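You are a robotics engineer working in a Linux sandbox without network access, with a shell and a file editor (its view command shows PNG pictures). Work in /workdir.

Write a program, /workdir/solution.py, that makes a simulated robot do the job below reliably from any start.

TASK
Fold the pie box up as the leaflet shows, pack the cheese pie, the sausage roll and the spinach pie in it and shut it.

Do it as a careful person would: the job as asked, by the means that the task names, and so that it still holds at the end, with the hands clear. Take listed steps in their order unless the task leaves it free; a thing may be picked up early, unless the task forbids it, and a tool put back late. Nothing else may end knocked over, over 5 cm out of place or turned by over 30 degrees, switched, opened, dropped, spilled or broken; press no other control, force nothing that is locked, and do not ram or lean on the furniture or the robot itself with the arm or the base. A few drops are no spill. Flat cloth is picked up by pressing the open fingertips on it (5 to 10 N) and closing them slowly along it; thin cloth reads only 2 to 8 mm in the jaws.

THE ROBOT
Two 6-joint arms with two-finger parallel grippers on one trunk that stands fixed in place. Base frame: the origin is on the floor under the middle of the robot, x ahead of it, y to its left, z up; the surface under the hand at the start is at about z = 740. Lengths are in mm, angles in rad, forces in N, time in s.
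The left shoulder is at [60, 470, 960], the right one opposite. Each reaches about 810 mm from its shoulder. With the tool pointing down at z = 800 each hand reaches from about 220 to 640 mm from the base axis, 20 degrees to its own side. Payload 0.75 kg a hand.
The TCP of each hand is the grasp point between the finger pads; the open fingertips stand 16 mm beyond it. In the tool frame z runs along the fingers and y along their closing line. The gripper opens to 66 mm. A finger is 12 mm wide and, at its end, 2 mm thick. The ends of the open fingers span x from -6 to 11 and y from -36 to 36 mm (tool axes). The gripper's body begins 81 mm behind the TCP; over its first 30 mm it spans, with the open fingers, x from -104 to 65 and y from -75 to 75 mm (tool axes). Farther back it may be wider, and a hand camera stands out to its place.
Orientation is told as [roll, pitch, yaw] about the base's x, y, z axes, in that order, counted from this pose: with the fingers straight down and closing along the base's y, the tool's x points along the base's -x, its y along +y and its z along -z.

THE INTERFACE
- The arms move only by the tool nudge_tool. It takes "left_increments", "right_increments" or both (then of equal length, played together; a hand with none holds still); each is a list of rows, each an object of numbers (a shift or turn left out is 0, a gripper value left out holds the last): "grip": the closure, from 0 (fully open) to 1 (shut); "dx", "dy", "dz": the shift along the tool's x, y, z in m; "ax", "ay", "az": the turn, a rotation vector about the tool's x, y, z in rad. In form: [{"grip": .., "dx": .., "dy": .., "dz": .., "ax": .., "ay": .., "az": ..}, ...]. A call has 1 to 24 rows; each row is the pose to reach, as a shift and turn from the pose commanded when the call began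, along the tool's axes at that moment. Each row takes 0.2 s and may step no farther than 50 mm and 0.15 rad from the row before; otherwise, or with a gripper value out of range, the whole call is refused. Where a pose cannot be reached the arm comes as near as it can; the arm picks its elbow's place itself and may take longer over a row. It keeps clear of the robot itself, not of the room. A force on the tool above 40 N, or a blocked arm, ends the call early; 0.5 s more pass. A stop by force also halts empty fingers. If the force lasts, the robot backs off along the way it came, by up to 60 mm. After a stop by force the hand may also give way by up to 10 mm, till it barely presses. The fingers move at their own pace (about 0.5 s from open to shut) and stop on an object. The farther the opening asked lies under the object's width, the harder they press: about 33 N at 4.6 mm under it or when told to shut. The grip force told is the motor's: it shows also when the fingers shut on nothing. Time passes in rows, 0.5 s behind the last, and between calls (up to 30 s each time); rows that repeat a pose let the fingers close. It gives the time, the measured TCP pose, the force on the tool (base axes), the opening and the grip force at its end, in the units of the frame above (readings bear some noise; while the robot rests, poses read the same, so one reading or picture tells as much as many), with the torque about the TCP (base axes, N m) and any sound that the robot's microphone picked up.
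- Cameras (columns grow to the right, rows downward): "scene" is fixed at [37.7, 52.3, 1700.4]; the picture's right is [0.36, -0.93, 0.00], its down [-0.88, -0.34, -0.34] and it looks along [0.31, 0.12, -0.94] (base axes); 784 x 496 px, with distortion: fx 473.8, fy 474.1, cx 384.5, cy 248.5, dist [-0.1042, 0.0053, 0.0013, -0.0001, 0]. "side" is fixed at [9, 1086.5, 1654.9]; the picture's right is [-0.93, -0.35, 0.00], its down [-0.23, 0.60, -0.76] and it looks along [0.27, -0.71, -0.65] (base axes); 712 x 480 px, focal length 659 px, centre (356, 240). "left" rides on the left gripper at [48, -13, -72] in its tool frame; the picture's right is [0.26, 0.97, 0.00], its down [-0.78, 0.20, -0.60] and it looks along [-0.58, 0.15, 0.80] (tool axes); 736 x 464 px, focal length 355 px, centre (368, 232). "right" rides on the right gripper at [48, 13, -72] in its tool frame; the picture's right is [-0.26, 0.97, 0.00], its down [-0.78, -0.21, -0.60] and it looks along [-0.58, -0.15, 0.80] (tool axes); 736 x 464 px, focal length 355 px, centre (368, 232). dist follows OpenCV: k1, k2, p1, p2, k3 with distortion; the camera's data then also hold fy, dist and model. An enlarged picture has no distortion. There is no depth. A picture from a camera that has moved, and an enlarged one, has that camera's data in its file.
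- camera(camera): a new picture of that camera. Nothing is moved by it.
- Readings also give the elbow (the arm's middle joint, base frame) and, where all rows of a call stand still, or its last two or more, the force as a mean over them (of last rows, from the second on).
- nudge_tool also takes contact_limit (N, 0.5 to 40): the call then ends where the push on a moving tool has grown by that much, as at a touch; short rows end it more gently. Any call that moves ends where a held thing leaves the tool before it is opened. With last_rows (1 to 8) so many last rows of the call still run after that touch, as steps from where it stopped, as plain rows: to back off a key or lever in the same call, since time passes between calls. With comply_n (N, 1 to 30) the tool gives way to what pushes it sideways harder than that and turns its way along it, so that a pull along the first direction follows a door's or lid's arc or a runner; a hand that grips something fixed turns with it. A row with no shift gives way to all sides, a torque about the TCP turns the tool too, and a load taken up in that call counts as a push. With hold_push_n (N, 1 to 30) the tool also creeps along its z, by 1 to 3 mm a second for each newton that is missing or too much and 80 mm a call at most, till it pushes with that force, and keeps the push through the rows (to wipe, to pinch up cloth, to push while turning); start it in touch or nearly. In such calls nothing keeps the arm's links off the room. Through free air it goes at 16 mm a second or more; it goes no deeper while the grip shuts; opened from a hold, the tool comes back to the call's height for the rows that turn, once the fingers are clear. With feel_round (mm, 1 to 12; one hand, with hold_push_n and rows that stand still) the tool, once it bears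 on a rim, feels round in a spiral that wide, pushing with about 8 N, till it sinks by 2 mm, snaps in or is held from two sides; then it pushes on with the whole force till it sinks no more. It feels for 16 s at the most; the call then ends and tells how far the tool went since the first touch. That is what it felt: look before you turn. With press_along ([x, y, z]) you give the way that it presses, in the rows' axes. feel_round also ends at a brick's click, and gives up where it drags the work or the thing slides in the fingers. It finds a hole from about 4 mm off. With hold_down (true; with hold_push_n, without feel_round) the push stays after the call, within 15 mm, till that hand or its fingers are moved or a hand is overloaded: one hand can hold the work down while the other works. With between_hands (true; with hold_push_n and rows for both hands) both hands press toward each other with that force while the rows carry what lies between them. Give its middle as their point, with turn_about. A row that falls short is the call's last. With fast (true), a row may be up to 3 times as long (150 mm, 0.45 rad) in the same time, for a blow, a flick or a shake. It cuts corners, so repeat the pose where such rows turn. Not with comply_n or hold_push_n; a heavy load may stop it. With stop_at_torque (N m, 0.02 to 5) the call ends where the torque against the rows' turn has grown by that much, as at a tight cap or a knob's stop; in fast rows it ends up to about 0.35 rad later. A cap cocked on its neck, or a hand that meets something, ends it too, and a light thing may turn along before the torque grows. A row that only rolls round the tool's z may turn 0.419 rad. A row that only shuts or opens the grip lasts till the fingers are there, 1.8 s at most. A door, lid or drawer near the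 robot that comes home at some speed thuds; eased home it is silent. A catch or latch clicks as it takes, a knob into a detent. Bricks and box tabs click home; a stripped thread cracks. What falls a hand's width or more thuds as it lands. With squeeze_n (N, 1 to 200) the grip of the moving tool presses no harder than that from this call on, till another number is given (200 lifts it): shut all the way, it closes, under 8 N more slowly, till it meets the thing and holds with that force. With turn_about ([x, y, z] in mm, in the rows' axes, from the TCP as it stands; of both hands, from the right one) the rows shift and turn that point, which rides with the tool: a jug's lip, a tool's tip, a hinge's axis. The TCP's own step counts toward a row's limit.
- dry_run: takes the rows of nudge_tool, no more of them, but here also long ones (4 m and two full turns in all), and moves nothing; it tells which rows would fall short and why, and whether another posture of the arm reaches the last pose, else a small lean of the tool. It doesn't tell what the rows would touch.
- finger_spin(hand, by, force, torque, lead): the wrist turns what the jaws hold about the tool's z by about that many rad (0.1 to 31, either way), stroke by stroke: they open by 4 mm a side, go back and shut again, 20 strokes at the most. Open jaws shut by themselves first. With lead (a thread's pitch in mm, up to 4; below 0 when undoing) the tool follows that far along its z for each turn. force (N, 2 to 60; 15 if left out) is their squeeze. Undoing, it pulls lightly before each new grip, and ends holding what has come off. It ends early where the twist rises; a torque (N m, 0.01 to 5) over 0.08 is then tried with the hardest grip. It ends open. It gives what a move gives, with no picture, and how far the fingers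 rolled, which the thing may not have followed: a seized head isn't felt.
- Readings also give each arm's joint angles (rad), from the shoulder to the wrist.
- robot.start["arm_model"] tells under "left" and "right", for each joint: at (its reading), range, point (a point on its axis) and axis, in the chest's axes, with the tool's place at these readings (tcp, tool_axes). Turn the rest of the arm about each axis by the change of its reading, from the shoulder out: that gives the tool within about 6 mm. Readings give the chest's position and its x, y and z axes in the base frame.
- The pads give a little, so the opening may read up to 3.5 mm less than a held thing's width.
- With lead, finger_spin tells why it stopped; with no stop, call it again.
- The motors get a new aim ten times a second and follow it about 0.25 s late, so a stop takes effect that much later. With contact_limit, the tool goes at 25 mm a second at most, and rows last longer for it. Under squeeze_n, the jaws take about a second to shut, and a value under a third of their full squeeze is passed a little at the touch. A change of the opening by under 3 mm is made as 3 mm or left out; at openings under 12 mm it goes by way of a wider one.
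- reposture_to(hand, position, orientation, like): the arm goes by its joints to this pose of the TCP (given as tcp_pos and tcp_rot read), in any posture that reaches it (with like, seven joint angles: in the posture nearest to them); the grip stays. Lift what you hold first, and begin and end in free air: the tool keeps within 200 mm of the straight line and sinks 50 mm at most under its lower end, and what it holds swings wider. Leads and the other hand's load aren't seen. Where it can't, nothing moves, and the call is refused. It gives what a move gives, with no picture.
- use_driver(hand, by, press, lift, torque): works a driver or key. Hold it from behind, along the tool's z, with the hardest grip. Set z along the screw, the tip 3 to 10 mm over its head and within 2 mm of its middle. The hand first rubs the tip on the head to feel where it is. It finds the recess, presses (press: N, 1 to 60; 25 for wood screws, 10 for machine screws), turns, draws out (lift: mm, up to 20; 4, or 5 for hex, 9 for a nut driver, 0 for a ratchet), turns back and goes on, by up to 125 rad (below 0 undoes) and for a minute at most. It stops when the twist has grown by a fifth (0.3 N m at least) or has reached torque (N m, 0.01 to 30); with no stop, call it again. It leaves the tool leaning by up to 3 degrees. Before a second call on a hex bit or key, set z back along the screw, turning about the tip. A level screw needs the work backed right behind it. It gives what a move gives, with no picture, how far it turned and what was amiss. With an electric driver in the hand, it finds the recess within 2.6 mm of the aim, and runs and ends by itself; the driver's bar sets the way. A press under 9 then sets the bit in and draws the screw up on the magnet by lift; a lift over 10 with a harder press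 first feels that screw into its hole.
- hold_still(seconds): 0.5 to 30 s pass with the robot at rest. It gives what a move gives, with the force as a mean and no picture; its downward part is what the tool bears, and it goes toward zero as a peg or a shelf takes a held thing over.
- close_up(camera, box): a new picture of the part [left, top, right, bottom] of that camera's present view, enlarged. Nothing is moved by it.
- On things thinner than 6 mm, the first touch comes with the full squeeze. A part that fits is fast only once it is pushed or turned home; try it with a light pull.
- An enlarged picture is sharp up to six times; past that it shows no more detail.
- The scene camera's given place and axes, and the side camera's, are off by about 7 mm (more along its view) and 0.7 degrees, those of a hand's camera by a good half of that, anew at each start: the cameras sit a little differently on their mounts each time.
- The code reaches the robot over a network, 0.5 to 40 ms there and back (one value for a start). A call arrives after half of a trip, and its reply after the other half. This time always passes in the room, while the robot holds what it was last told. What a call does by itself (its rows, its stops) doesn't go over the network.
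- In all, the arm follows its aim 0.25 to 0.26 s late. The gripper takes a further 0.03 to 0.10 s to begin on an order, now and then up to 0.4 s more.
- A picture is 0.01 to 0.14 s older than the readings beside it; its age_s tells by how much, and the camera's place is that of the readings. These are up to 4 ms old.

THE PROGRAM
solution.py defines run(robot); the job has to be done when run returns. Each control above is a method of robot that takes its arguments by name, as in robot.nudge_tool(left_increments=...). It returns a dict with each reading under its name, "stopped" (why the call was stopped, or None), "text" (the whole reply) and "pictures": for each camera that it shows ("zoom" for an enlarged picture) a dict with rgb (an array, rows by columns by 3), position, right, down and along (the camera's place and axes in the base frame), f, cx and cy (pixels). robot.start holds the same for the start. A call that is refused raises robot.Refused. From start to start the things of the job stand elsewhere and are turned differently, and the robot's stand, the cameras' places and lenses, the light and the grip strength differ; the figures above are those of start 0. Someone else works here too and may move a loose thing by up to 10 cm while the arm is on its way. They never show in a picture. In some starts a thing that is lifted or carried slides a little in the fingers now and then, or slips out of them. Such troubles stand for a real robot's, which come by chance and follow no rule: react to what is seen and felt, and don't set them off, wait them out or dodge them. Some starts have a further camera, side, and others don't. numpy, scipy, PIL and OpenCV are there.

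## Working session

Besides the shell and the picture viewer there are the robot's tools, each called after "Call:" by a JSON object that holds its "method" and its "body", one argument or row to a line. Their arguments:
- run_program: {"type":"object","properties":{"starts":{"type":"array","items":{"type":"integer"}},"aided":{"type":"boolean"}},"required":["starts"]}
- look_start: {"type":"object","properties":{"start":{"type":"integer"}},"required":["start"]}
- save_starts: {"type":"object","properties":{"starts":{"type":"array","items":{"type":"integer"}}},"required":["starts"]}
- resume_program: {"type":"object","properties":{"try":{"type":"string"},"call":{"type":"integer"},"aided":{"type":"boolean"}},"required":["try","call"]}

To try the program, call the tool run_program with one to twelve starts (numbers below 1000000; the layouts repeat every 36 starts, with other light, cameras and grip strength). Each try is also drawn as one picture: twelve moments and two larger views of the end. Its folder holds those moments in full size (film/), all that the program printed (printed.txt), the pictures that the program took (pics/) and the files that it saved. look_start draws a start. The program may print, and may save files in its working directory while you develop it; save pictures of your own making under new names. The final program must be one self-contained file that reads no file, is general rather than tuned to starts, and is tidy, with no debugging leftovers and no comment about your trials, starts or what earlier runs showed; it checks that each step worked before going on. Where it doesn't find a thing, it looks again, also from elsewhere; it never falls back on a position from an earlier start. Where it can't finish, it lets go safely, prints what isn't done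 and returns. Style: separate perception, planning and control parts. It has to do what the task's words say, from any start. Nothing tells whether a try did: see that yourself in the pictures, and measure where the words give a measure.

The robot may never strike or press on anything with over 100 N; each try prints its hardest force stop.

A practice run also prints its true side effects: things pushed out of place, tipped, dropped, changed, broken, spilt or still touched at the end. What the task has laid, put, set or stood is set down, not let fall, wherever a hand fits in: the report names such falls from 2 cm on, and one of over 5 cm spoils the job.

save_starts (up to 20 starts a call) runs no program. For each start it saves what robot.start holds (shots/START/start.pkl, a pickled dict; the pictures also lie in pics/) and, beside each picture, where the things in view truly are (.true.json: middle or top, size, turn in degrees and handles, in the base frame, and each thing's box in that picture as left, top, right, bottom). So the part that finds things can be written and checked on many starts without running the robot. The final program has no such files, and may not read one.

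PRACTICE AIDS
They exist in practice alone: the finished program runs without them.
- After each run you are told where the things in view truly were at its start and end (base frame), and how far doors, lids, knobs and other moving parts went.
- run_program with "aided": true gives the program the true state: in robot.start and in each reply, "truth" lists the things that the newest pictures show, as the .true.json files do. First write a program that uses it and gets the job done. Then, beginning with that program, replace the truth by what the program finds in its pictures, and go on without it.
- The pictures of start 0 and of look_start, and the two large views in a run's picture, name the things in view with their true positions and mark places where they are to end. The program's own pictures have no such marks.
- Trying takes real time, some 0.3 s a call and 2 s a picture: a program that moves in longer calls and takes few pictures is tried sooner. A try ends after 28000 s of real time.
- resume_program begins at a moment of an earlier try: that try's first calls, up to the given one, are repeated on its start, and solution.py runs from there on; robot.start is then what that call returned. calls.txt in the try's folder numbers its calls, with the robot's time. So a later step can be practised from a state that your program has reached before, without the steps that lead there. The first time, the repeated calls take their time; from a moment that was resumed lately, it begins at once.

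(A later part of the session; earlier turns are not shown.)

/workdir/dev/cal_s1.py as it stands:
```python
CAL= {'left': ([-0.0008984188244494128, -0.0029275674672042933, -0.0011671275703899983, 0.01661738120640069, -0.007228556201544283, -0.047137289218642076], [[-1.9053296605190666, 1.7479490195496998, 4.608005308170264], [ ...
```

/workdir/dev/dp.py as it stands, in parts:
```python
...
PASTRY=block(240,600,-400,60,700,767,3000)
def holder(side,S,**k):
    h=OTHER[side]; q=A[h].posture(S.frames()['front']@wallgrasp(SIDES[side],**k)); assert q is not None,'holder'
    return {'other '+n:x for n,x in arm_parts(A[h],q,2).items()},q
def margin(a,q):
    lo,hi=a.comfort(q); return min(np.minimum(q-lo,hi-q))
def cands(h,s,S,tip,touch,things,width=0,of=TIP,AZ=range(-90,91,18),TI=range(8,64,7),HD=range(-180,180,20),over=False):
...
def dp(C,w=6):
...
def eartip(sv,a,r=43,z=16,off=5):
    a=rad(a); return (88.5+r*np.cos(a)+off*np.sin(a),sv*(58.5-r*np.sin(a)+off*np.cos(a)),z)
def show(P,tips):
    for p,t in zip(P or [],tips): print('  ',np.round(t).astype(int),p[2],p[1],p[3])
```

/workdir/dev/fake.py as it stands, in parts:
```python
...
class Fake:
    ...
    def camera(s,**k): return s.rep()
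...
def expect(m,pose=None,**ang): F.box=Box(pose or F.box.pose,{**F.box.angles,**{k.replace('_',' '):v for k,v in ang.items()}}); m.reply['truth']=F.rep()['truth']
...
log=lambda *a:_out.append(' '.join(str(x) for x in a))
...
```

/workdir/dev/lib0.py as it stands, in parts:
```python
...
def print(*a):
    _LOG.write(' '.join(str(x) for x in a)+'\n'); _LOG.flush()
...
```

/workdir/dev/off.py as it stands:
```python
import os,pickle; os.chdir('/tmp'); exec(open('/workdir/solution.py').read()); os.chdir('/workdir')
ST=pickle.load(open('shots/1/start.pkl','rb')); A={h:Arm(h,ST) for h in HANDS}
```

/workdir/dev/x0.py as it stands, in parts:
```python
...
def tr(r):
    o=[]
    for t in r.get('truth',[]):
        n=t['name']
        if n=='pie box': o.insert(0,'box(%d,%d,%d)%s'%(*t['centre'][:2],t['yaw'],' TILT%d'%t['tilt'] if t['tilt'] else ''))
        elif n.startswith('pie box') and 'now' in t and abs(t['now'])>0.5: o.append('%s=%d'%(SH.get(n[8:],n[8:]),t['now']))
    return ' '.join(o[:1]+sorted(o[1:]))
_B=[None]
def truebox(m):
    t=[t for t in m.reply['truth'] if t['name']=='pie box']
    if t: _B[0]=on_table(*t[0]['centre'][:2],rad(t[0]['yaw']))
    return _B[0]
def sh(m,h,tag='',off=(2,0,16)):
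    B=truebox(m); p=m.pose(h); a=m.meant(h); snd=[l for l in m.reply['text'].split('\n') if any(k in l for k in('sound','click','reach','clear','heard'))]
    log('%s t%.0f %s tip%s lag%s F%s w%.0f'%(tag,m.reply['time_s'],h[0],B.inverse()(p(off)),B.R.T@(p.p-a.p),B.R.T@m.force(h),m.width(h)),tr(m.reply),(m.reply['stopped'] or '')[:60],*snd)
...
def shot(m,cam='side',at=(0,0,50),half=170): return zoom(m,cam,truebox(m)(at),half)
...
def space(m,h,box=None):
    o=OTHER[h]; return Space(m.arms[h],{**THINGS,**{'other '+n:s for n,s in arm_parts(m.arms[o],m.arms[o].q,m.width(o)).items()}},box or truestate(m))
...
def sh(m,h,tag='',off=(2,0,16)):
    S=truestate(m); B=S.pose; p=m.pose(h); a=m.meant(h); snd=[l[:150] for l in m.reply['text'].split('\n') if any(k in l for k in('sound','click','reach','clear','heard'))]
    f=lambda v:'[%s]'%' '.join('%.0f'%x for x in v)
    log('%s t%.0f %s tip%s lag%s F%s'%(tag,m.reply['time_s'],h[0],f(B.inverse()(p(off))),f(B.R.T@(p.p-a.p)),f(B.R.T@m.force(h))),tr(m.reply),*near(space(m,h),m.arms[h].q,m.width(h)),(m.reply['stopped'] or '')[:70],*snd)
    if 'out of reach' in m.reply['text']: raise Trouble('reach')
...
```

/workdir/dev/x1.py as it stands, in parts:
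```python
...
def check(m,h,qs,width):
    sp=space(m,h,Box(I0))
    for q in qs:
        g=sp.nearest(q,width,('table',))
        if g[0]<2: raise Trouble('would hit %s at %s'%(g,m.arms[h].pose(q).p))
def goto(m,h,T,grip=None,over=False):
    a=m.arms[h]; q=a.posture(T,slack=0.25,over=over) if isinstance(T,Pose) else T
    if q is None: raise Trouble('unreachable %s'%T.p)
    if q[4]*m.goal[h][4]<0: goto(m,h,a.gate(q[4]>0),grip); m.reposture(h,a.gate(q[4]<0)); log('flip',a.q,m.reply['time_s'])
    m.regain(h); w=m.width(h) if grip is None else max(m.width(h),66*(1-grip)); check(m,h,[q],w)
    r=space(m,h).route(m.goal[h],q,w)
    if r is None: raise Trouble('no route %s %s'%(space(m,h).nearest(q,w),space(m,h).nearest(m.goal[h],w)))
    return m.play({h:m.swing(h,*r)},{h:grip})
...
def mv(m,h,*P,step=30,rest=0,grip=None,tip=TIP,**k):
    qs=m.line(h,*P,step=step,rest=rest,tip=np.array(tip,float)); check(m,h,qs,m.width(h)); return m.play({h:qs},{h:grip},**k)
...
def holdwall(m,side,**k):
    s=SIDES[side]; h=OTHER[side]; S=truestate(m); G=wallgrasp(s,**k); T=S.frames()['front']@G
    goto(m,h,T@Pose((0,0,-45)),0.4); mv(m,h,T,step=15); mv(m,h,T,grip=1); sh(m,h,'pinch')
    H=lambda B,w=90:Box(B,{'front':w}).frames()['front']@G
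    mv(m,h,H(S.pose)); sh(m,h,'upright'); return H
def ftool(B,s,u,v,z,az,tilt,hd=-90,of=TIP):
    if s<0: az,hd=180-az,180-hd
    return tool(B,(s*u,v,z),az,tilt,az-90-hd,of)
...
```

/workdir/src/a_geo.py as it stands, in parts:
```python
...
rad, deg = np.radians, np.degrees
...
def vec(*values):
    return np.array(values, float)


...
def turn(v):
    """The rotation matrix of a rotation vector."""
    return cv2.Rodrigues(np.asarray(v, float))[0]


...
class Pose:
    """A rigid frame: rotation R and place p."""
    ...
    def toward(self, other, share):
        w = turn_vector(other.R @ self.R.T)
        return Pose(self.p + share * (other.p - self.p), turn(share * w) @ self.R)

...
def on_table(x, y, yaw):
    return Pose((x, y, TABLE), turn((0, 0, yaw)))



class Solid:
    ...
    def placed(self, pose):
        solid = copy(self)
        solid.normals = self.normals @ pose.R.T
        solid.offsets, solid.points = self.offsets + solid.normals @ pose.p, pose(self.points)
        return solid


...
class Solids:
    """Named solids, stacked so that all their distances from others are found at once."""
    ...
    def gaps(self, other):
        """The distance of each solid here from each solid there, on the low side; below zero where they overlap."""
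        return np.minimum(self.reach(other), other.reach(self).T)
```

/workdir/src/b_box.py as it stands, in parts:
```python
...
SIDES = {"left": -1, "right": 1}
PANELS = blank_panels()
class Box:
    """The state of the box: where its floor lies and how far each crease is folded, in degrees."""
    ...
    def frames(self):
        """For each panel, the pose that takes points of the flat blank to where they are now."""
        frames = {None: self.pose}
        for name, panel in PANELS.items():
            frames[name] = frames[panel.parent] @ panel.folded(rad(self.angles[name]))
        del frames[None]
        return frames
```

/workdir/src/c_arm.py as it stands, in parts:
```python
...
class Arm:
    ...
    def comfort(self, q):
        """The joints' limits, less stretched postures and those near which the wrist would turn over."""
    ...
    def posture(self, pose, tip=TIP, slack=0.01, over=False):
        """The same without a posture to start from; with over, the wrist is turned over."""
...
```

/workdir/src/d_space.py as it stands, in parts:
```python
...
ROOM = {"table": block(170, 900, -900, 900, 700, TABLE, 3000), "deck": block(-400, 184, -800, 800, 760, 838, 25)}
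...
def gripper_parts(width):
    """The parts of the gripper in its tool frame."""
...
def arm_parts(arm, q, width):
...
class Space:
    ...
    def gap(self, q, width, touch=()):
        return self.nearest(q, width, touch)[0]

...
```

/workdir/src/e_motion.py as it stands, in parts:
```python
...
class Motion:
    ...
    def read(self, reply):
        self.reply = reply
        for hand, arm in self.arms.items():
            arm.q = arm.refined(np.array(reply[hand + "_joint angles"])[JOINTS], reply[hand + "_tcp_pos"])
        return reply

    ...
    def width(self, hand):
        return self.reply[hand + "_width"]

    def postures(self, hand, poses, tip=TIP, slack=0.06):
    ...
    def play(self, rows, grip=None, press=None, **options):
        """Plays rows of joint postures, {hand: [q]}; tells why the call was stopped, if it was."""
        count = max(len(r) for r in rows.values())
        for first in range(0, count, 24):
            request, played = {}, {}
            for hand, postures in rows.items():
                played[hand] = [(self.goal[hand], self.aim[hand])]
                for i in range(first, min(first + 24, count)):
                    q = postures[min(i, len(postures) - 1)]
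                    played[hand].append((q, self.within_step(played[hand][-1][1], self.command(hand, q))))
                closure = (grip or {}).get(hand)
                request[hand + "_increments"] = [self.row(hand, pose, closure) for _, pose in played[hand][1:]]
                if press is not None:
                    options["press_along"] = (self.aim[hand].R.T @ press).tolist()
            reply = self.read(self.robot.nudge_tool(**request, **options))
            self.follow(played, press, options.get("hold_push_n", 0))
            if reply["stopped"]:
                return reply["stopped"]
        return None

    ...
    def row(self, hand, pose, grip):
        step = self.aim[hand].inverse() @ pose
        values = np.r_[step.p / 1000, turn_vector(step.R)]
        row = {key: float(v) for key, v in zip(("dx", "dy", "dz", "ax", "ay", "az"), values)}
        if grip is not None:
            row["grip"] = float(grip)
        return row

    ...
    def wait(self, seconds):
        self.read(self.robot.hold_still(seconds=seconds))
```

```bash
cd /workdir && python3 - <<'E'
s=open('src/e_motion.py').read()
s=s.replace('''                closure = (grip or {}).get(hand)
                request[hand + "_increments"] = [self.row(hand, pose, closure) for _, pose in played[hand][1:]]
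''','''                closures = np.broadcast_to((grip or {}).get(hand), count)[first:]
                request[hand + "_increments"] = [self.row(hand, pose, closure)
                                                 for (_, pose), closure in zip(played[hand][1:], closures)]
''')
open('src/e_motion.py','w').write(s)
s=open('dev/x0.py').read()
s=s.replace('''def truebox(m):
''','''HELD=[None]
def truebox(m):
    if HELD[0] is not None: return HELD[0]
''')
s=s.replace("'box(%d,%d,%d)%s'%(*t['centre'][:2],t['yaw']","'box(%d,%d,%d,%d)%s'%(*t['centre'][:2],t['centre'][2]-741,t['yaw']")
open('dev/x0.py','w').write(s)
E
cat > dev/x2.py <<'E'
def tilted(B,s,phi,piv=155):
    p=vec(-s*piv,0,0); R=turn((0,-s*rad(phi),0)); return B@Pose(p-R@p,R)
def carry(m,h,H,*Bs):
    B=truebox(m); P=[]
    for B1 in Bs:
        n=int(max(B.gap(B1)[0],B.gap(B1)[1]*300)/15)+1; P+=[H(B.toward(B1,(i+1)/n)) for i in range(n)]; B=B1
    mv(m,h,*P); HELD[0]=B; sh(m,h,'carry')
def stroke(m,h,s,pts,tag='',each=True):
    """rows of (u,v,z,az,tilt,hd,w): inner finger tip"""
    B=truebox(m); pts=[np.r_[p,0][:7] for p in pts]; R=[];G=[]
    def T(p): return ftool(B,s,*p[:6],of=vec(2,-s*p[6]/2,16))
    for a,b in zip(pts,pts[1:]):
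        n=int(max(T(a).gap(T(b))[0]/10,T(a).gap(T(b))[1]/0.09,abs(a[6]-b[6])/12))+1; P=[a+(b-a)*(i+1)/n for i in range(n)]
        qs=m.postures(h,[T(p) for p in P]); check(m,h,qs,b[6]); m.play({h:qs},{h:[1-p[6]/66 for p in P]}); sh(m,h,tag+str([int(x) for x in b]).replace(' ',''),(2,-s*m.width(h)/2,16))
BE={'right':[(175,76,30,15,50,-135),(132,74,16,15,50,-135),(127,38,16,-12,40,-100),(104,18,16,-30,34,-90),(75,17,18,-30,32,-92),(55,31,20,-45,32,-90)],
    'left':[(175,76,30,0,44,-45),(132,74,16,0,44,-45),(127,38,16,0,44,-75),(104,18,16,-15,44,-105),(75,17,18,-15,48,-105),(55,31,24,-30,44,-105)]}
FE={'right':[(132,-76,85,0,20,-80),(132,-74,28,0,20,-80),(127,-38,28,0,20,-80),(104,-18,28,0,20,-80),(75,-17,28,15,26,-90),(54,-33,28,30,32,-90)],
    'left':[(150,-76,85,0,44,-110),(132,-74,28,0,44,-110),(127,-38,28,0,44,-105),(104,-18,28,0,44,-105),(75,-17,28,0,44,-105),(54,-33,30,15,46,-105)]}
def ears(m,side,dwell=8):
    s=SIDES[side]; h=side; B=truebox(m); P=BE[side]; Q=FE[side]
    goto(m,h,ftool(B,s,*P[0]),1); stroke(m,h,s,P,'be')
    m.wait(dwell); sh(m,h,'dwell'); shot(m,'scene',(s*70,30,30),110)
    stroke(m,h,s,[P[-1],(72,2,65)+P[-1][3:],(100,-20,90)+P[-2][3:],Q[0]]); expect(m,**{side+' back ear':85})
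    stroke(m,h,s,Q,'fe')
    m.wait(dwell); sh(m,h,'dwell'); shot(m,'scene',(s*70,-30,30),110)
    stroke(m,h,s,[Q[-1],(75,-8,70)+Q[-1][3:],(120,-20,95)+Q[-2][3:]]); expect(m,**{side+' front ear':85})
E
cat > dev/e12.py <<'E'
def go(m):
    H=holdwall(m,'right',u=35,beta=25); expect(m,front=90); B=on_table(365,110,rad(-102)); carry(m,'left',H,tilted(truebox(m),1,10),tilted(B,1,10)); shot(m,half=250); ears(m,'right')
    goto(m,'right',ftool(truebox(m),1,270,-20,40,0,40)); m.robot.camera(camera='scene'); m.wait(3); sh(m,'right'); log('HOLD',m.goal['left'].tolist())
E
./mk dev/cal_s1.py dev/x1.py dev/x2.py dev/e12.py && N=40 python3 dev/fake.py 348 196 -107 front=84 back=79
```

```text
pinch t6 l tip[-34 -62 41] lag[1 1 -2] F[0 0 0] box(348,196,-1,-107) BW=79 FW=84 front/+finger:0 
upright t7 l tip[-36 -57 41] lag[-1 1 -2] F[0 0 0] box(348,196,-1,-107) BW=79 FW=84 front/+finger:-5 
carry t9 l tip[-34 -57 41] lag[1 1 -2] F[0 0 0] box(348,196,-1,-107) BW=79 FW=90 front/+finger:0 
be[132,74,16,15,50,-135,0] t15 r tip[130 73 11] lag[-2 -1 -5] F[0 0 0] box(348,196,-1,-107) BW=79 FW=90 right_back_ear/+finger:-1 
be[127,38,16,-12,40,-100,0] t18 r tip[127 37 22] lag[-0 -1 6] F[0 0 0] box(348,196,-1,-107) BW=79 FW=90 
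be[104,18,16,-30,34,-90,0] t19 r tip[103 17 11] lag[-1 -1 -5] F[0 0 0] box(348,196,-1,-107) BW=79 FW=90 right_outer/+finger:5 
be[75,17,18,-30,32,-92,0] t20 r tip[74 15 12] lag[-1 -2 -6] F[0 0 0] box(348,196,-1,-107) BW=79 FW=90 
be[55,31,20,-45,32,-90,0] t21 r tip[54 29 13] lag[-1 -2 -7] F[0 0 0] box(348,196,-1,-107) BW=79 FW=90 
dwell t29 r tip[54 29 13] lag[-1 -2 -7] F[0 0 0] box(348,196,-1,-107) BW=79 FW=90 
[72,2,65,-45,32,-90,0] t31 r tip[74 0 71] lag[2 -2 6] F[0 0 0] box(348,196,-1,-107) BW=79 FW=90 
[100,-20,90,-30,32,-92,0] t33 r tip[102 -19 95] lag[2 1 5] F[0 0 0] box(348,196,-1,-107) BW=79 FW=90 
[132,-76,85,0,20,-80,0] t34 r tip[131 -78 91] lag[-1 -2 6] F[0 0 0] box(348,196,-1,-107) BW=79 FW=90 
fe[132,-74,28,0,20,-80,0] t36 r tip[134 -73 19] lag[2 1 -9] F[0 0 0] box(348,196,-1,-107) BW=79 FW=90 RBE=85 right_front_ear/-finger:1 
fe[127,-38,28,0,20,-80,0] t38 r tip[127 -37 23] lag[-0 1 -5] F[0 0 0] box(348,196,-1,-107) BW=79 FW=90 RBE=85 right_front_ear/-finger:0 
fe[104,-18,28,0,20,-80,0] t39 r tip[104 -17 22] lag[-0 1 -6] F[0 0 0] box(348,196,-1,-107) BW=79 FW=90 RBE=85 
fe[75,-17,28,15,26,-90,0] t40 r tip[75 -16 22] lag[-0 1 -6] F[0 0 0] box(348,196,-1,-107) BW=79 FW=90 RBE=85 
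fe[54,-33,28,30,32,-90,0] t41 r tip[54 -32 21] lag[-0 1 -7] F[0 0 0] box(348,196,-1,-107) BW=79 FW=90 RBE=85 
dwell t49 r tip[54 -32 21] lag[-0 1 -7] F[0 0 0] box(348,196,-1,-107) BW=79 FW=90 RBE=85 
[75,-8,70,30,32,-90,0] t51 r tip[75 -5 81] lag[0 3 10] F[0 0 0] box(348,196,-1,-107) BW=79 FW=90 RBE=85 
[120,-20,95,15,26,-90,0] t52 r tip[121 -21 100] lag[1 -2 5] F[0 0 0] box(348,196,-1,-107) BW=79 FW=90 RBE=85 
 t57 r tip[272 -19 41] lag[2 1 1] F[0 0 0] box(348,196,-1,-107) BW=79 FW=90 RBE=85 RFE=85 
HOLD [0.5704215644094972, 0.35305111990455146, 2.1579109988339544, 1.0350327199580092, 0.6748704676970818, 1.0812463745651293]
```

Call:
{"method": "resume_program", "body": {
  "try": "runs/041_start1",
  "call": 111,
  "aided": true
}}

```text
start 1: the program ran to its end; ended at 291 s after 35 calls; force stops 0; side effects: pie box front is still touched; picture: runs/044_start1/film.png
truly, at the start (base frame, mm): pie box middle [371.0, 172.0, 741.0], turned -96.0 degrees; cheese pie middle [526.0, -306.0, 754.0], turned 54.0 degrees; pie box inside top [375.0, 171.0, 742.0], turned -96.0 degrees; sausage roll middle [455.0, -255.0, 755.0], turned 54.0 degrees; spinach pie middle [383.0, -203.0, 754.0], turned 54.0 degrees; pastry tray middle [455.0, -255.0, 744.0], turned 54.0 degrees; pie box front wall middle [281.0, 181.0, 741.0], turned to 0.0 degrees (shut 90.0, open 0.0); pie box right front ear middle [271.0, 67.0, 741.0], turned to -0.0 degrees (shut 90.0, open 0.0); pie box right outer wall middle [359.0, 49.0, 741.0], turned to -0.0 degrees (shut 90.0, open 0.0); pie box right wall top middle [356.0, 15.0, 741.0], turned to 0.0 degrees (shut 90.0, open 0.0); pie box back wall middle [461.0, 163.0, 741.0], turned to -0.0 degrees (shut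 90.0, open 0.0); pie box right back ear middle [448.0, 49.0, 741.0], turned to 0.0 degrees (shut 90.0, open 0.0); pie box right inner wall middle [352.0, -18.0, 741.0], turned to 0.0 degrees (shut 90.0, open 0.0); pie box left front ear middle [294.0, 294.0, 741.0], turned to -0.0 degrees (shut 90.0, open 0.0); pie box left outer wall middle [383.0, 294.0, 741.0], turned to -0.0 degrees (shut 90.0, open 0.0); pie box left back ear middle [471.0, 277.0, 741.0], turned to 0.0 degrees (shut 90.0, open 0.0)
truly, at the end (base frame, mm): pie box middle [368.0, 111.0, 761.0], turned -101.0 degrees; cheese pie middle [526.0, -306.0, 754.0], turned 54.0 degrees; pie box inside top [372.0, 110.0, 762.0], turned -101.0 degrees; sausage roll middle [455.0, -255.0, 755.0], turned 54.0 degrees; spinach pie middle [383.0, -203.0, 754.0], turned 54.0 degrees; pie box front wall middle [311.0, 126.0, 797.0], turned to 86.3 degrees (shut 90.0, open 0.0); pie box left front ear middle [332.0, 238.0, 782.0], turned to -1.9 degrees (shut 90.0, open 0.0); pie box left outer wall middle [391.0, 230.0, 748.0], turned to 2.3 degrees (shut 90.0, open 0.0); pie box right inner wall middle [330.0, -76.0, 773.0], turned to 0.5 degrees (shut 90.0, open 0.0); pie box left wall top middle [398.0, 264.0, 745.0], turned to 2.4 degrees (shut 90.0, open 0.0); pie box right front ear middle [320.0, 35.0, 806.0], turned to 90.9 degrees (shut 90.0, open 0.0); pie box back wall middle [438.0, 100.0, 786.0], turned to 69.9 degrees (shut 90.0, open 0.0); pie box right wall top middle [337.0, -43.0, 772.0], turned to 0.5 degrees (shut 90.0, open 0.0); pie box left back ear middle [458.0, 211.0, 772.0], turned to 2.9 degrees (shut 90.0, open 0.0); pie box left inner wall middle [405.0, 297.0, 745.0], turned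 to 2.1 degrees (shut 90.0, open 0.0); pie box right outer wall middle [344.0, -9.0, 772.0], turned to -7.1 degrees (shut 90.0, open 0.0)
truly, parts that move: pie box front wall turns from 90 (shut) to 0 (open) degrees: 0 at the start, 0 to 92.2 on the way, 86.3 at the end; pie box right front ear turns from 90 (shut) to 0 (open) degrees: -0 at the start, -1.2 to 153.5 on the way, 90.9 at the end; pie box right outer wall turns from 90 (shut) to 0 (open) degrees: -0 at the start, -23.2 to 0.1 on the way, -7.1 at the end; pie box right wall top turns from 90 (shut) to 0 (open) degrees: 0 at the start, -0.3 to 0.5 on the way, 0.5 at the end; pie box back wall turns from 90 (shut) to 0 (open) degrees: -0 at the start, -0 to 105.4 on the way, 69.9 at the end; pie box right back ear turns from 90 (shut) to 0 (open) degrees: 0 at the start, -1.1 to 134.9 on the way, 79.4 at the end; pie box right inner wall turns from 90 (shut) to 0 (open) degrees: 0 at the start, -0.2 to 0.5 on the way, 0.5 at the end; pie box left front ear turns from 90 (shut) to 0 (open) degrees: -0 at the start, -1.9 to -0 on the way, -1.9 at the end
```

```bash
cd /workdir && ./lg 40 2 700
```

```text
runs/044_start1
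pinch t236 l tip[-37 -63 42] lag[-1 -1 -1] F[-2 -2 3] box(347,196,0,-107) BW=78 FW=83 LBE=2 LFE=-1 LT=0 RFE=-1 front/-finger:0 
upright t237 l tip[-37 -58 42] lag[-0 -2 -1] F[-1 -4 0] box(345,195,0,-107) BW=78 FW=90 LBE=2 LFE=-1 LT=0 RFE=-1 front/+finger:0 
carry t240 l tip[-35 -59 42] lag[0 -1 -1] F[-1 -3 1] box(364,110,26,-102) TILT10 BW=78 FW=88 LBE=2 LFE=-1 LI=3 LO=2 LT=4 RFE=-1 front/+finger:0 
be[132,74,16,15,50,-135,0] t246 r tip[133 75 15] lag[1 1 -1] F[5 -3 -0] box(366,109,26,-101) TILT10 BW=77 FW=88 LFE=-1 LO=2 LT=4 RBE=3 RFE=-1 right_back_ear/+finger:1 
be[127,38,16,-12,40,-100,0] t249 r tip[130 45 14] lag[3 7 -2] F[-3 4 -2] box(365,109,28,-102) TILT10 BW=104 FW=90 LFE=-1 LO=1 RBE=23 RFE=-1 RO=-5 RW=6 right_back_ear/-finger:0 right_wing/rail:-5 
be[104,18,16,-30,34,-90,0] t250 r tip[113 38 13] lag[9 20 -2] F[11 1 1] box(366,112,25,-102) TILT9 BW=105 FW=90 LFE=-1 LO=1 RBE=56 RFE=-1 RO=-22 RW=89 right_back_ear/-finger:0 right_wing/rail:2 
be[75,17,18,-30,32,-92,0] t252 r tip[93 55 16] lag[18 37 -2] F[20 3 2] box(378,127,23,-96) TILT9 BW=102 FW=92 LFE=-1 LO=1 RBE=63 RFE=-1 RO=-23 RW=105 back/-finger:3 lid/rail:-11 right_back_ear/-finger:-8 right_wing/rail:-11 
be[55,31,20,-45,32,-90,0] t253 r tip[57 30 19] lag[2 -1 -1] F[8 -3 -1] box(369,117,19,-99) TILT7 BW=83 FW=88 LFE=-1 LID=-1 LO=1 RBE=132 RFE=-1 RO=-7 RW=92 right_back_ear/-finger:-1 right_wing/camera:-5 
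dwell t261 r tip[55 28 20] lag[-0 -3 0] F[6 -2 0] box(369,114,20,-100) TILT8 BW=79 FW=87 LFE=-1 LID=-1 LO=2 LT=2 RBE=134 RFE=-1 RO=-7 RW=79 right_back_ear/+finger:0 right_wing/camera:-11 
[72,2,65,-45,32,-90,0] t263 r tip[72 4 65] lag[-0 2 -0] F[-9 2 -0] box(368,113,20,-101) TILT8 BW=73 FW=87 LBE=2 LID=-1 LO=2 LT=2 RBE=79 RFE=-1 RO=-7 RW=62 
[100,-20,90,-30,32,-92,0] t264 r tip[99 -21 90] lag[-1 -1 0] F[-8 2 1] box(368,113,20,-101) TILT8 BW=73 FW=87 LBE=2 LO=2 LT=2 RBE=79 RFE=-1 RO=-7 RW=62 
[132,-76,85,0,20,-80,0] t266 r tip[133 -77 84] lag[1 -1 -1] F[0 -0 -2] box(368,112,20,-101) TILT8 BW=73 FW=87 LBE=2 LI=2 LO=2 LT=2 RBE=79 RFE=-1 RO=-7 
fe[132,-74,28,0,20,-80,0] t268 r tip[131 -77 29] lag[-1 -3 1] F[-1 1 3] box(368,112,20,-101) TILT8 BW=73 FW=87 LBE=2 LI=2 LO=2 LT=2 RBE=79 RFE=-1 RO=-7 right_front_ear/+finger:2 
fe[127,-38,28,0,20,-80,0] t270 r tip[127 -44 27] lag[0 -5 -1] F[6 -2 -0] box(369,113,20,-100) TILT8 BW=73 FW=86 LBE=2 LO=2 LT=2 RBE=79 RFE=30 RO=-7 RW=62 right_front_ear/-finger:-3 
fe[104,-18,28,0,20,-80,0] t271 r tip[105 -22 27] lag[1 -4 -1] F[7 -3 -1] box(369,113,20,-100) TILT8 BW=73 FW=86 LBE=2 LO=2 LT=2 RBE=79 RFE=77 RO=-7 RW=62 right_front_ear/-finger:0 
fe[75,-17,28,15,26,-90,0] t272 r tip[77 -17 26] lag[1 -0 -2] F[8 -3 -1] box(369,112,20,-101) TILT8 BW=73 FW=86 LBE=2 LO=2 LT=2 RBE=79 RFE=121 RO=-7 RW=62 right_front_ear/-finger:3 right_wing/camera:-6 
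fe[54,-33,28,30,32,-90,0] t273 r tip[55 -31 26] lag[1 1 -2] F[9 -3 0] box(368,112,20,-101) TILT8 BW=73 FW=86 LBE=2 LO=2 LT=2 RBE=79 RFE=153 RO=-7 RW=62 right_front_ear/-finger:3 right_wing/camera:-2 
dwell t282 r tip[54 -31 27] lag[0 2 -1] F[4 -2 -0] box(368,111,20,-101) TILT8 BW=73 FW=86 LBE=2 LO=2 LT=2 RBE=79 RFE=153 RO=-7 RW=62 right_front_ear/-finger:3 right_wing/camera:-2 
[75,-8,70,30,32,-90,0] t284 r tip[74 -10 67] lag[-1 -2 -3] F[0 0 -3] box(368,111,20,-101) TILT8 BW=69 FW=86 LBE=2 LID=-1 LO=2 LT=2 RBE=79 RFE=91 RO=-7 RW=55 right_wing/camera:-12 
[120,-20,95,15,26,-90,0] t285 r tip[118 -18 97] lag[-2 2 1] F[-8 3 1] box(368,111,20,-101) TILT8 BW=69 FW=86 LBE=2 LO=2 LT=2 RBE=79 RFE=91 RO=-7 RW=55 
 t291 r tip[270 -20 39] lag[-0 -0 -1] F[-4 2 -2] box(368,111,20,-101) TILT8 BW=69 FW=86 LBE=2 LI=2 LO=2 LT=2 RBE=79 RFE=90 RO=-7 
HOLD [0.5692775608552635, 0.35236510442133845, 2.1556679476136007, 1.0092861184691768, 0.6882740762807141, 1.1376022424086263]
```

```bash
cd /workdir && cat > /tmp/t1.py <<'E'
exec(open('dev/dp.py').read())
import sys,time
side=sys.argv[1]; s=SIDES[side]; x,y,yaw,phi=map(float,sys.argv[2:6]); B=tilted(on_table(x,y,rad(yaw)),s,phi)
base={'front':90,'back':83}
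th,q=holder(side,Box(B,base),u=35,beta=25); print(sys.argv[1:],'holder',q); th['pastry']=PASTRY
for wall,sv in(('back',1),):
    e=side+' %s ear'%wall; an=[0,0,12,25,38,52,70,90,115,145]; tips=[eartip(sv,a,r=44,z=16 if sv>0 else 28,off=16 if i==0 else 5) for i,a in enumerate(an)]
    C=[]
    for a,t in zip(an,tips):
        t2=dict(th)
        if a<80:
            for bw in(72,92): t2['wing%d'%bw]=PANELS[side+' wing'].solid.placed(Box(B,{'back':bw}).frames()[side+' wing'])
        C.append(cands(side,s,Box(B,{**base,e:a}),t,[e],t2,AZ=range(-60,31,12),TI=range(26,64,6),HD=range(-135,-14,15)))
    show(dp(C,20),tips); base[e]=90
E
(for p in "365 110 -102 10" "365 110 -120 10" "365 130 -115 20"; do python3 /tmp/t1.py right $p; done > /tmp/a.txt) & (for p in "365 175 -95 0" ; do python3 /tmp/t1.py left $p; done;  python3 /tmp/t1.py right 365 130 -100 20 ) > /tmp/b.txt; wait; cat /tmp/a.txt /tmp/b.txt
```

```text
['right', '365', '110', '-102', '10'] holder [0.6 0.4 2.2 1.  0.7 1.1]
cost 110.9
   [132  74  16] (-48, 44, -90) [ 1.1  0.6  1.6 -0.9  0.5 -1.2] right front ear/housing 8 pen -4 mg 0.3
   [132  64  16] (-48, 44, -90) [ 1.1  0.6  1.7 -0.9  0.5 -1.2] wing92/minus knuckle 15 pen -1 mg 0.3
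   [133  54  16] (-48, 44, -90) [ 1.1  0.6  1.7 -0.9  0.5 -1.1] wing92/camera 16 pen -2 mg 0.3
   [130  44  16] (-48, 38, -105) [ 1.1  0.6  1.6 -0.7  0.6 -1.1] wing92/minus knuckle 17 pen -3 mg 0.4
   [126  35  16] (-36, 38, -105) [ 1.1  0.6  1.6 -0.5  0.5 -1.2] wing92/rail 17 pen -4 mg 0.2
   [120  27  16] (-36, 38, -105) [ 1.1  0.6  1.6 -0.5  0.5 -1.2] wing92/camera 18 pen -3 mg 0.3
   [108  19  16] (-48, 32, -90) [ 1.1  0.7  1.4 -0.5  0.8 -1.5] wing92/camera 12 pen -3 mg 0.5
   [94 14 16] (-36, 26, -105) [ 1.1  0.8  1.3 -0.3  0.9 -1.4] right back ear/minus knuckle 15 pen 0 mg 0.4
   [74 17 16] (-36, 26, -105) [ 1.1  0.8  1.1 -0.3  0.9 -1.5] right wing/camera 14 pen 2 mg 0.3
   [55 29 16] (-48, 32, -90) [ 1.1  0.9  1.  -0.4  0.9 -1.6] front/rail 12 pen 0 mg 0.3
['right', '365', '110', '-120', '10'] holder [0.5 0.5 2.  0.8 0.9 1. ]
cost 138.4
   [132  74  16] (-48, 44, -90) [ 1.2  0.6  1.6 -0.9  0.8 -0.9] right front ear/housing 8 pen -4 mg 0.5
   [132  64  16] (-48, 44, -105) [ 1.2  0.7  1.6 -0.9  0.8 -0.6] wing92/rail 9 pen -1 mg 0.5
   [133  54  16] (-48, 38, -105) [ 1.2  0.7  1.5 -0.7  0.9 -0.8] wing92/rail 10 pen -2 mg 0.5
   [130  44  16] (-48, 38, -105) [ 1.2  0.7  1.5 -0.7  0.9 -0.8] deck/housing 12 pen -3 mg 0.5
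   [126  35  16] (-36, 38, -105) [ 1.2  0.6  1.6 -0.7  0.7 -0.7] deck/housing 15 pen -4 mg 0.5
   [120  27  16] (-36, 38, -105) [ 1.2  0.6  1.5 -0.7  0.7 -0.7] deck/housing 13 pen -3 mg 0.5
   [108  19  16] (-24, 38, -105) [ 1.2  0.6  1.6 -0.6  0.6 -0.8] wing92/camera 15 pen 0 mg 0.4
   [94 14 16] (-24, 38, -90) [ 1.2  0.7  1.5 -0.5  0.6 -1.1] deck/housing 12 pen 1 mg 0.4
   [74 17 16] (-24, 38, -90) [ 1.2  0.7  1.4 -0.5  0.7 -1.1] deck/housing 11 pen 1 mg 0.4
   [55 29 16] (-36, 38, -90) [ 1.2  0.9  1.2 -0.6  0.9 -1.1] right front ear/housing 8 pen 0 mg 0.3
['right', '365', '130', '-115', '20'] holder [0.3 0.4 2.1 1.  1.  0.8]
cost 86.4
   [132  74  16] (-24, 50, -60) [ 1.1  0.6  1.5 -0.5  0.6 -1.9] right inner/housing 13 pen -4 mg 0.4
   [132  64  16] (-24, 50, -60) [ 1.1  0.6  1.5 -0.5  0.6 -1.8] right inner/housing 13 pen -2 mg 0.4
   [133  54  16] (-24, 50, -75) [ 1.1  0.6  1.5 -0.5  0.6 -1.5] right inner/plus knuckle 18 pen -3 mg 0.4
   [130  44  16] (-24, 50, -75) [ 1.1  0.6  1.5 -0.5  0.6 -1.5] right inner/plus knuckle 18 pen -3 mg 0.4
   [126  35  16] (-24, 44, -90) [ 1.1  0.6  1.4 -0.4  0.8 -1.4] right inner/rail 20 pen -2 mg 0.5
   [120  27  16] (-24, 44, -90) [ 1.2  0.6  1.4 -0.4  0.8 -1.4] right wing/camera 17 pen -1 mg 0.5
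   [108  19  16] (-24, 44, -105) [ 1.2  0.7  1.3 -0.4  0.8 -1.1] right inner/rail 18 pen 0 mg 0.5
   [94 14 16] (-12, 44, -105) [ 1.1  0.7  1.3 -0.2  0.8 -1.2] right wing/camera 18 pen 1 mg 0.5
   [74 17 16] (-12, 50, -105) [ 1.1  0.7  1.3 -0.3  0.6 -1.2] right front ear/rail 12 pen 2 mg 0.4
   [55 29 16] (-12, 50, -120) [ 1.1  0.8  1.2 -0.2  0.7 -1. ] right wing/rail 4 pen 0 mg 0.4
['left', '365', '175', '-95', '0'] holder [1.1 1.  0.9 0.2 0.9 2.7]
cost 96.7
   [132  74  16] (-24, 44, -60) [0.1 0.6 2.1 1.5 0.7 1.3] left wing/camera 12 pen -5 mg 0.4
   [132  64  16] (-24, 44, -75) [0.1 0.6 2.2 1.5 0.7 1.5] wing92/rail 12 pen -2 mg 0.4
   [133  54  16] (-24, 44, -75) [0.1 0.5 2.2 1.5 0.7 1.5] table/minus finger 17 pen -4 mg 0.4
   [130  44  16] (-24, 44, -90) [0.1 0.5 2.2 1.6 0.7 1.7] wing92/rail 16 pen -3 mg 0.4
   [126  35  16] (-24, 44, -90) [0.1 0.5 2.3 1.6 0.7 1.7] table/minus finger 17 pen -2 mg 0.4
   [120  27  16] (-24, 44, -90) [0.1 0.5 2.3 1.7 0.7 1.6] left inner/rail 17 pen -1 mg 0.4
   [108  19  16] (-24, 44, -105) [0.2 0.5 2.3 1.7 0.7 1.9] table/minus finger 18 pen 0 mg 0.4
   [94 14 16] (-24, 44, -90) [0.2 0.5 2.3 1.8 0.7 1.6] left inner/rail 16 pen 1 mg 0.4
   [74 17 16] (-24, 44, -90) [0.3 0.5 2.3 1.8 0.6 1.6] left front ear/rail 10 pen 1 mg 0.4
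   [55 29 16] (-24, 50, -105) [0.3 0.6 2.3 2.  0.7 1.8] left front ear/housing 5 pen 0 mg 0.3
['right', '365', '130', '-100', '20'] holder [0.4 0.3 2.3 1.2 0.8 0.8]
cost 91.0
   [132  74  16] (-12, 50, -60) [ 0.9  0.6  1.4  0.2  0.6 -2.7] wing92/rail 15 pen -2 mg 0.3
   [132  64  16] (-12, 50, -60) [ 0.9  0.6  1.5  0.2  0.6 -2.7] right inner/plus knuckle 15 pen -3 mg 0.3
   [133  54  16] (-12, 50, -60) [ 0.9  0.6  1.5  0.1  0.6 -2.7] right inner/plus knuckle 18 pen -3 mg 0.3
   [130  44  16] (-12, 50, -75) [ 1.   0.6  1.5  0.1  0.5 -2.4] right inner/plus knuckle 19 pen -2 mg 0.3
   [126  35  16] (-12, 50, -75) [ 1.   0.6  1.5  0.1  0.5 -2.4] right inner/plus knuckle 19 pen -1 mg 0.3
   [120  27  16] (-12, 44, -90) [ 1.   0.6  1.4  0.   0.7 -2. ] wing92/rail 18 pen -1 mg 0.5
   [108  19  16] (-12, 44, -90) [ 1.   0.7  1.3  0.   0.7 -2. ] right wing/camera 14 pen 0 mg 0.5
   [94 14 16] (-12, 44, -105) [ 1.   0.7  1.3 -0.   0.8 -1.7] right wing/camera 18 pen 1 mg 0.5
   [74 17 16] (-12, 50, -105) [ 1.   0.7  1.3  0.   0.6 -1.7] right front ear/rail 12 pen 2 mg 0.4
   [55 29 16] (-12, 50, -120) [ 1.   0.8  1.1  0.   0.7 -1.5] right wing/rail 4 pen 0 mg 0.3
```

```bash
cd /workdir && cat > /tmp/t2.py <<'E'
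exec(open('dev/dp.py').read())
import sys,time
side=sys.argv[1]; s=SIDES[side]; x,y,yaw,phi=map(float,sys.argv[2:6]); B=tilted(on_table(x,y,rad(yaw)),s,phi)
base={'front':90,'back':83}
th,q=holder(side,Box(B,base),u=35,beta=25); print(sys.argv[1:],'holder',q); th['pastry']=PASTRY
def cands2(S,tipf,e,t2,want,AZ,TI,HD,WS,penw):
    a=A[side]; out=[]; sol={**ROOM,**t2,**{n:PANELS[n].solid.placed(f) for n,f in S.frames().items()}}; W=Solids(sol); tc=np.array([n==e for n in W.names])
    wv=np.array([max([v for k,v in want.items() if k in n] or [8]) for n in W.names])
    for w in WS:
      G=gripper_parts(w); names=list(G); fing=np.array([n.endswith('finger') for n in G])
      for az in AZ:
        for ti in TI:
            for hd in HD:
                tip=tipf(13+w*np.sin(rad(ti))*0.9); T=ftool(S.pose,s,*tip,az,ti,hd,vec(2,-s*w/2,16)); q=a.posture(T)
                if q is None: continue
                mg=margin(a,q)
                if mg<0.12: continue
                g=Solids({n:p.placed(T) for n,p in G.items()}).gaps(W); pen=g[np.ix_(fing,tc)].min(); g[np.ix_(fing,tc)]=99; d=wv-g
                i,j=np.unravel_index(d.argmax(),g.shape)
                if d[i,j]<20: out.append(((np.maximum(d.max(0),0)**2).sum()/8+max(0,-pen+penw[1])**2*penw[0]+max(0,0.35-mg)**2*150,np.r_[q,w/100],(az,ti,hd,w,round(tip[2])),'%s/%s %d pen %d mg %.1f'%(W.names[j],names[i],g[i,j],pen,mg)))
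    return out
def dp(C,w=6):
    cost=np.array([c[0] for c in C[0]]); back=[]
    for a,b in zip(C,C[1:]):
        d=np.array([c[1] for c in a])[:,None]-np.array([c[1] for c in b])[None]; t=cost[:,None]+w*(d**2).sum(2)*3
        back.append(t.argmin(0)); cost=t.min(0)+[c[0] for c in b]
    i=cost.argmin(); p=[i]; print('cost %.1f'%cost[i])
    for b in back[::-1]: p.insert(0,b[p[0]])
    return [c[i] for c,i in zip(C,p)]
e=side+' back ear'; an=[0,12,28,45,65,90,118,145]; C=[]; tips=[]
for i,a in enumerate(an):
    t2=dict(th); f=lambda z:eartip(1,a,r=44,z=z,off=13 if i==0 else 5); tips.append(f(0))
    if a<80:
        for bw in(72,92): t2['wing%d'%bw]=PANELS[side+' wing'].solid.placed(Box(B,{'back':bw}).frames()[side+' wing'])
    C.append(cands2(Box(B,{**base,e:a}),f,e,t2,{'wing':22 if a<80 else 14,'lid':12,'other':30,'deck':18,'pastry':15,'table':10},range(-54,19,12),range(26,58,6),range(-120,-29,15),(0,30),(1,1) if i==0 else (.1,-2)))
show(dp(C,15),tips)
E
(for p in "365 120 -105 12" "375 120 -110 18"; do python3 /tmp/t2.py right $p; done > /tmp/a.txt) & (for p in "365 175 -95 0" "385 165 -100 0" ; do python3 /tmp/t2.py left $p; done ) > /tmp/b.txt; wait; cat /tmp/a.txt /tmp/b.txt
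```

```text
['right', '365', '120', '-105', '12'] holder [0.5 0.4 2.2 1.  0.8 1. ]
cost 29.6
   [132  72   0] (-54, 56, -30, 30, 35) [ 1.1  0.6  1.7 -1.3  0.7 -1.9  0.3] wing92/camera 11 pen 0 mg 0.4
   [133  54   0] (-54, 56, -30, 30, 35) [ 1.2  0.6  1.7 -1.3  0.7 -1.9  0.3] wing92/camera 19 pen 0 mg 0.5
   [130  42   0] (-54, 56, -30, 30, 35) [ 1.2  0.6  1.7 -1.2  0.7 -1.9  0.3] right front ear/rail 7 pen 0 mg 0.5
   [123  31   0] (-54, 56, -30, 30, 35) [ 1.2  0.6  1.6 -1.2  0.7 -1.9  0.3] deck/housing 20 pen -1 mg 0.5
   [112  21   0] (-42, 50, -45, 30, 34) [ 1.2  0.6  1.7 -1.   0.6 -1.8  0.3] deck/housing 17 pen -1 mg 0.3
   [94 14  0] (-42, 44, -60, 30, 32) [ 1.2  0.7  1.5 -0.7  0.7 -1.8  0.3] right front ear/minus knuckle 4 pen 0 mg 0.4
   [72 17  0] (-42, 44, -60, 30, 32) [ 1.2  0.7  1.4 -0.7  0.7 -1.8  0.3] right front ear/minus knuckle 6 pen 1 mg 0.4
   [55 29  0] (-42, 44, -60, 30, 32) [ 1.2  0.8  1.3 -0.7  0.7 -1.9  0.3] back/plus finger 9 pen 2 mg 0.4
['right', '375', '120', '-110', '18'] holder [0.4 0.4 2.1 1.  0.9 0.9]
cost 19.3
   [132  72   0] (-30, 56, -90, 30, 35) [ 1.   0.5  1.7 -0.9  0.4 -1.1  0.3] wing92/rail 19 pen 0 mg 0.2
   [133  54   0] (-30, 50, -90, 30, 34) [ 1.1  0.5  1.6 -0.6  0.6 -1.3  0.3] wing92/minus finger 18 pen 0 mg 0.3
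   [130  42   0] (-30, 50, -90, 30, 34) [ 1.1  0.5  1.6 -0.7  0.6 -1.3  0.3] wing92/minus finger 19 pen -3 mg 0.3
   [123  31   0] (-30, 50, -90, 30, 34) [ 1.1  0.5  1.6 -0.7  0.6 -1.3  0.3] right outer/plus finger 7 pen -2 mg 0.3
   [112  21   0] (-30, 50, -90, 30, 34) [ 1.2  0.6  1.5 -0.7  0.6 -1.2  0.3] right outer/plus finger 7 pen -1 mg 0.4
   [94 14  0] (-30, 50, -90, 30, 34) [ 1.2  0.6  1.5 -0.6  0.6 -1.3  0.3] right outer/plus finger 7 pen 1 mg 0.4
   [72 17  0] (-30, 50, -90, 30, 34) [ 1.2  0.7  1.3 -0.6  0.7 -1.3  0.3] floor/plus finger 7 pen 2 mg 0.4
   [55 29  0] (-30, 50, -90, 30, 34) [ 1.1  0.8  1.2 -0.6  0.7 -1.4  0.3] right wing/camera 13 pen 2 mg 0.4
['left', '365', '175', '-95', '0'] holder [1.1 1.  0.9 0.2 0.9 2.7]
cost 15.0
   [132  72   0] (-30, 56, -120, 30, 35) [0.  0.6 2.2 1.8 0.9 1.9 0.3] wing92/plus finger 20 pen -1 mg 0.5
   [133  54   0] (-30, 56, -120, 30, 35) [-0.   0.6  2.3  1.8  0.9  1.9  0.3] table/minus finger 8 pen -3 mg 0.5
   [130  42   0] (-30, 50, -120, 30, 34) [0.  0.5 2.3 1.8 0.8 1.9 0.3] table/minus finger 9 pen -3 mg 0.5
   [123  31   0] (-30, 50, -120, 30, 34) [0.1 0.5 2.4 1.9 0.8 1.9 0.3] table/minus finger 9 pen -1 mg 0.4
   [112  21   0] (-30, 44, -105, 30, 32) [0.1 0.5 2.4 1.8 0.6 1.7 0.3] table/minus finger 9 pen 0 mg 0.4
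   [94 14  0] (-30, 44, -105, 30, 32) [0.2 0.4 2.4 1.9 0.6 1.7 0.3] table/minus finger 9 pen 0 mg 0.4
   [72 17  0] (-30, 44, -105, 30, 32) [0.3 0.5 2.4 2.  0.6 1.7 0.3] left outer/minus finger 7 pen 3 mg 0.3
   [55 29  0] (-30, 44, -105, 30, 32) [0.3 0.5 2.3 2.  0.6 1.8 0.3] left wing/camera 12 pen 2 mg 0.3
['left', '385', '165', '-100', '0'] holder [1.1 1.  0.8 0.1 0.9 2.8]
cost 12.8
   [132  72   0] (-30, 56, -90, 30, 35) [0.  0.7 2.  1.6 0.9 1.6 0.3] table/rail 4 pen 0 mg 0.5
   [133  54   0] (-30, 50, -90, 30, 34) [0.1 0.6 2.1 1.6 0.8 1.6 0.3] wing92/plus finger 18 pen 0 mg 0.5
   [130  42   0] (-30, 50, -90, 30, 34) [0.1 0.6 2.1 1.6 0.8 1.6 0.3] wing92/plus knuckle 19 pen -3 mg 0.5
   [123  31   0] (-30, 50, -90, 30, 34) [0.1 0.6 2.2 1.6 0.8 1.5 0.3] table/minus finger 9 pen -2 mg 0.5
   [112  21   0] (-30, 50, -90, 30, 34) [0.1 0.6 2.2 1.7 0.8 1.5 0.3] table/minus finger 9 pen -1 mg 0.5
   [94 14  0] (-30, 50, -90, 30, 34) [0.2 0.5 2.3 1.8 0.8 1.5 0.3] table/minus finger 9 pen 1 mg 0.5
   [72 17  0] (-30, 50, -90, 30, 34) [0.2 0.6 2.2 1.8 0.7 1.5 0.3] table/minus finger 9 pen 2 mg 0.5
   [55 29  0] (-30, 50, -90, 30, 34) [0.3 0.6 2.2 1.9 0.7 1.5 0.3] left wing/camera 12 pen 2 mg 0.4
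```

```bash
cd /workdir && python3 - <<'E'
s=open('dev/x2.py').read()
s=s[:s.index("BE={")]+'''
def ears(m,side,dwell=8):
    s=SIDES[side]; h=side; B=truebox(m); o=(-30,50,-95,30)
    P=[p+o for p in[(185,74,45),(132,72,35),(128,40,35),(108,19,35),(78,16,35),(54,30,35)]]
    Q=[(140,-76,85,0,42,-95),(132,-74,28,0,42,-95),(127,-38,28,0,42,-95),(104,-18,28,0,44,-95),(75,-17,28,5,46,-95),(55,-32,30,18,48,-95)]
    T=ftool(B,s,*P[0][:6],of=vec(2,-s*15,16)); goto(m,h,T,1-30/66); stroke(m,h,s,P,'be')
    m.wait(dwell); sh(m,h,'dwell'); shot(m,'scene',(s*70,30,30),110)
    stroke(m,h,s,[P[-1],(80,8,62)+o,(125,-15,85,-15,46,-95,0),Q[0]]); expect(m,**{side+' back ear':85})
    stroke(m,h,s,Q,'fe')
    m.wait(dwell); sh(m,h,'dwell'); shot(m,'scene',(s*70,-30,30),110)
    stroke(m,h,s,[Q[-1],(80,-12,62)+Q[-1][3:],(130,-20,85)+Q[-2][3:]]); expect(m,**{side+' front ear':85})
'''
s=s.replace("check(m,h,qs,b[6]); m.play","check(m,h,qs,b[6]); dense(m,h,qs,[p[6] for p in P]); m.play")
s+='''
def dense(m,h,qs,ws):
    sp=space(m,h); g=np.min([Solids(arm_parts(sp.arm,q,w)).gaps(sp.solids).min(0) for q,w in zip(qs,ws)],0)
    o=['%s:%d'%(n,x) for n,x in zip(sp.solids.names,g) if x<16 and any(k in n for k in('wing','lid','other','deck'))]
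    mg=min(min(np.minimum(q-sp.arm.comfort(q)[0],sp.arm.comfort(q)[1]-q)) for q in qs)
    if o or mg<0.15: log('    near',*o,'mg %.2f'%mg)
'''
open('dev/x2.py','w').write(s)
E
sed -i 's/on_table(365,110,rad(-102))/on_table(375,120,rad(-110))/; s/tilted(B,1,10)/tilted(B,1,18)/' dev/e12.py
./mk dev/cal_s1.py dev/x1.py dev/x2.py dev/e12.py && N=40 python3 dev/fake.py 348 196 -107 front=84 back=79 | cut -c1-60
```

```text
pinch t6 l tip[-34 -62 41] lag[1 1 -2] F[0 0 0] box(348,196,
upright t7 l tip[-36 -57 41] lag[-1 1 -2] F[0 0 0] box(348,1
carry t9 l tip[-34 -58 41] lag[1 0 -2] F[0 0 0] box(348,196,
be[132,72,35,-30,50,-95,30] t17 r tip[130 70 30] lag[-2 -2 -
be[128,40,35,-30,50,-95,30] t18 r tip[128 38 27] lag[-0 -2 -
be[108,19,35,-30,50,-95,30] t19 r tip[106 18 30] lag[-2 -1 -
be[78,16,35,-30,50,-95,30] t20 r tip[76 14 29] lag[-2 -2 -6]
be[54,30,35,-30,50,-95,30] t21 r tip[53 32 28] lag[-1 2 -7] 
dwell t29 r tip[64 33 18] lag[-1 2 -7] F[0 0 0] box(348,196,
[80,8,62,-30,50,-95,30] t31 r tip[83 6 67] lag[3 -2 5] F[0 0
[125,-15,85,-15,46,-95,0] t33 r tip[129 -13 89] lag[4 1 4] F
[140,-76,85,0,42,-95,0] t34 r tip[143 -78 90] lag[3 -2 4] F[
fe[132,-74,28,0,42,-95,0] t36 r tip[132 -74 18] lag[-0 0 -10
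fe[127,-38,28,0,42,-95,0] t37 r tip[125 -36 23] lag[-2 2 -5]
fe[104,-18,28,0,44,-95,0] t39 r tip[102 -16 23] lag[-3 2 -5]
fe[75,-17,28,5,46,-95,0] t40 r tip[73 -15 22] lag[-2 2 -6] F
fe[55,-32,30,18,48,-95,0] t41 r tip[53 -31 23] lag[-2 2 -6] 
dwell t49 r tip[53 -31 23] lag[-2 2 -6] F[0 0 0] box(348,196
    near right wing:8 mg 0.38
[80,-12,62,18,48,-95,0] t50 r tip[83 -10 67] lag[3 2 5] F[0 
    near right wing:13 mg 0.48
[130,-20,85,5,46,-95,0] t52 r tip[132 -22 90] lag[2 -2 4] F[
 t56 r tip[272 -19 41] lag[2 1 1] F[0 0 0] box(348,196,-1,-1
HOLD [0.3999313311399247, 0.40965829837742535, 2.07309735211
```

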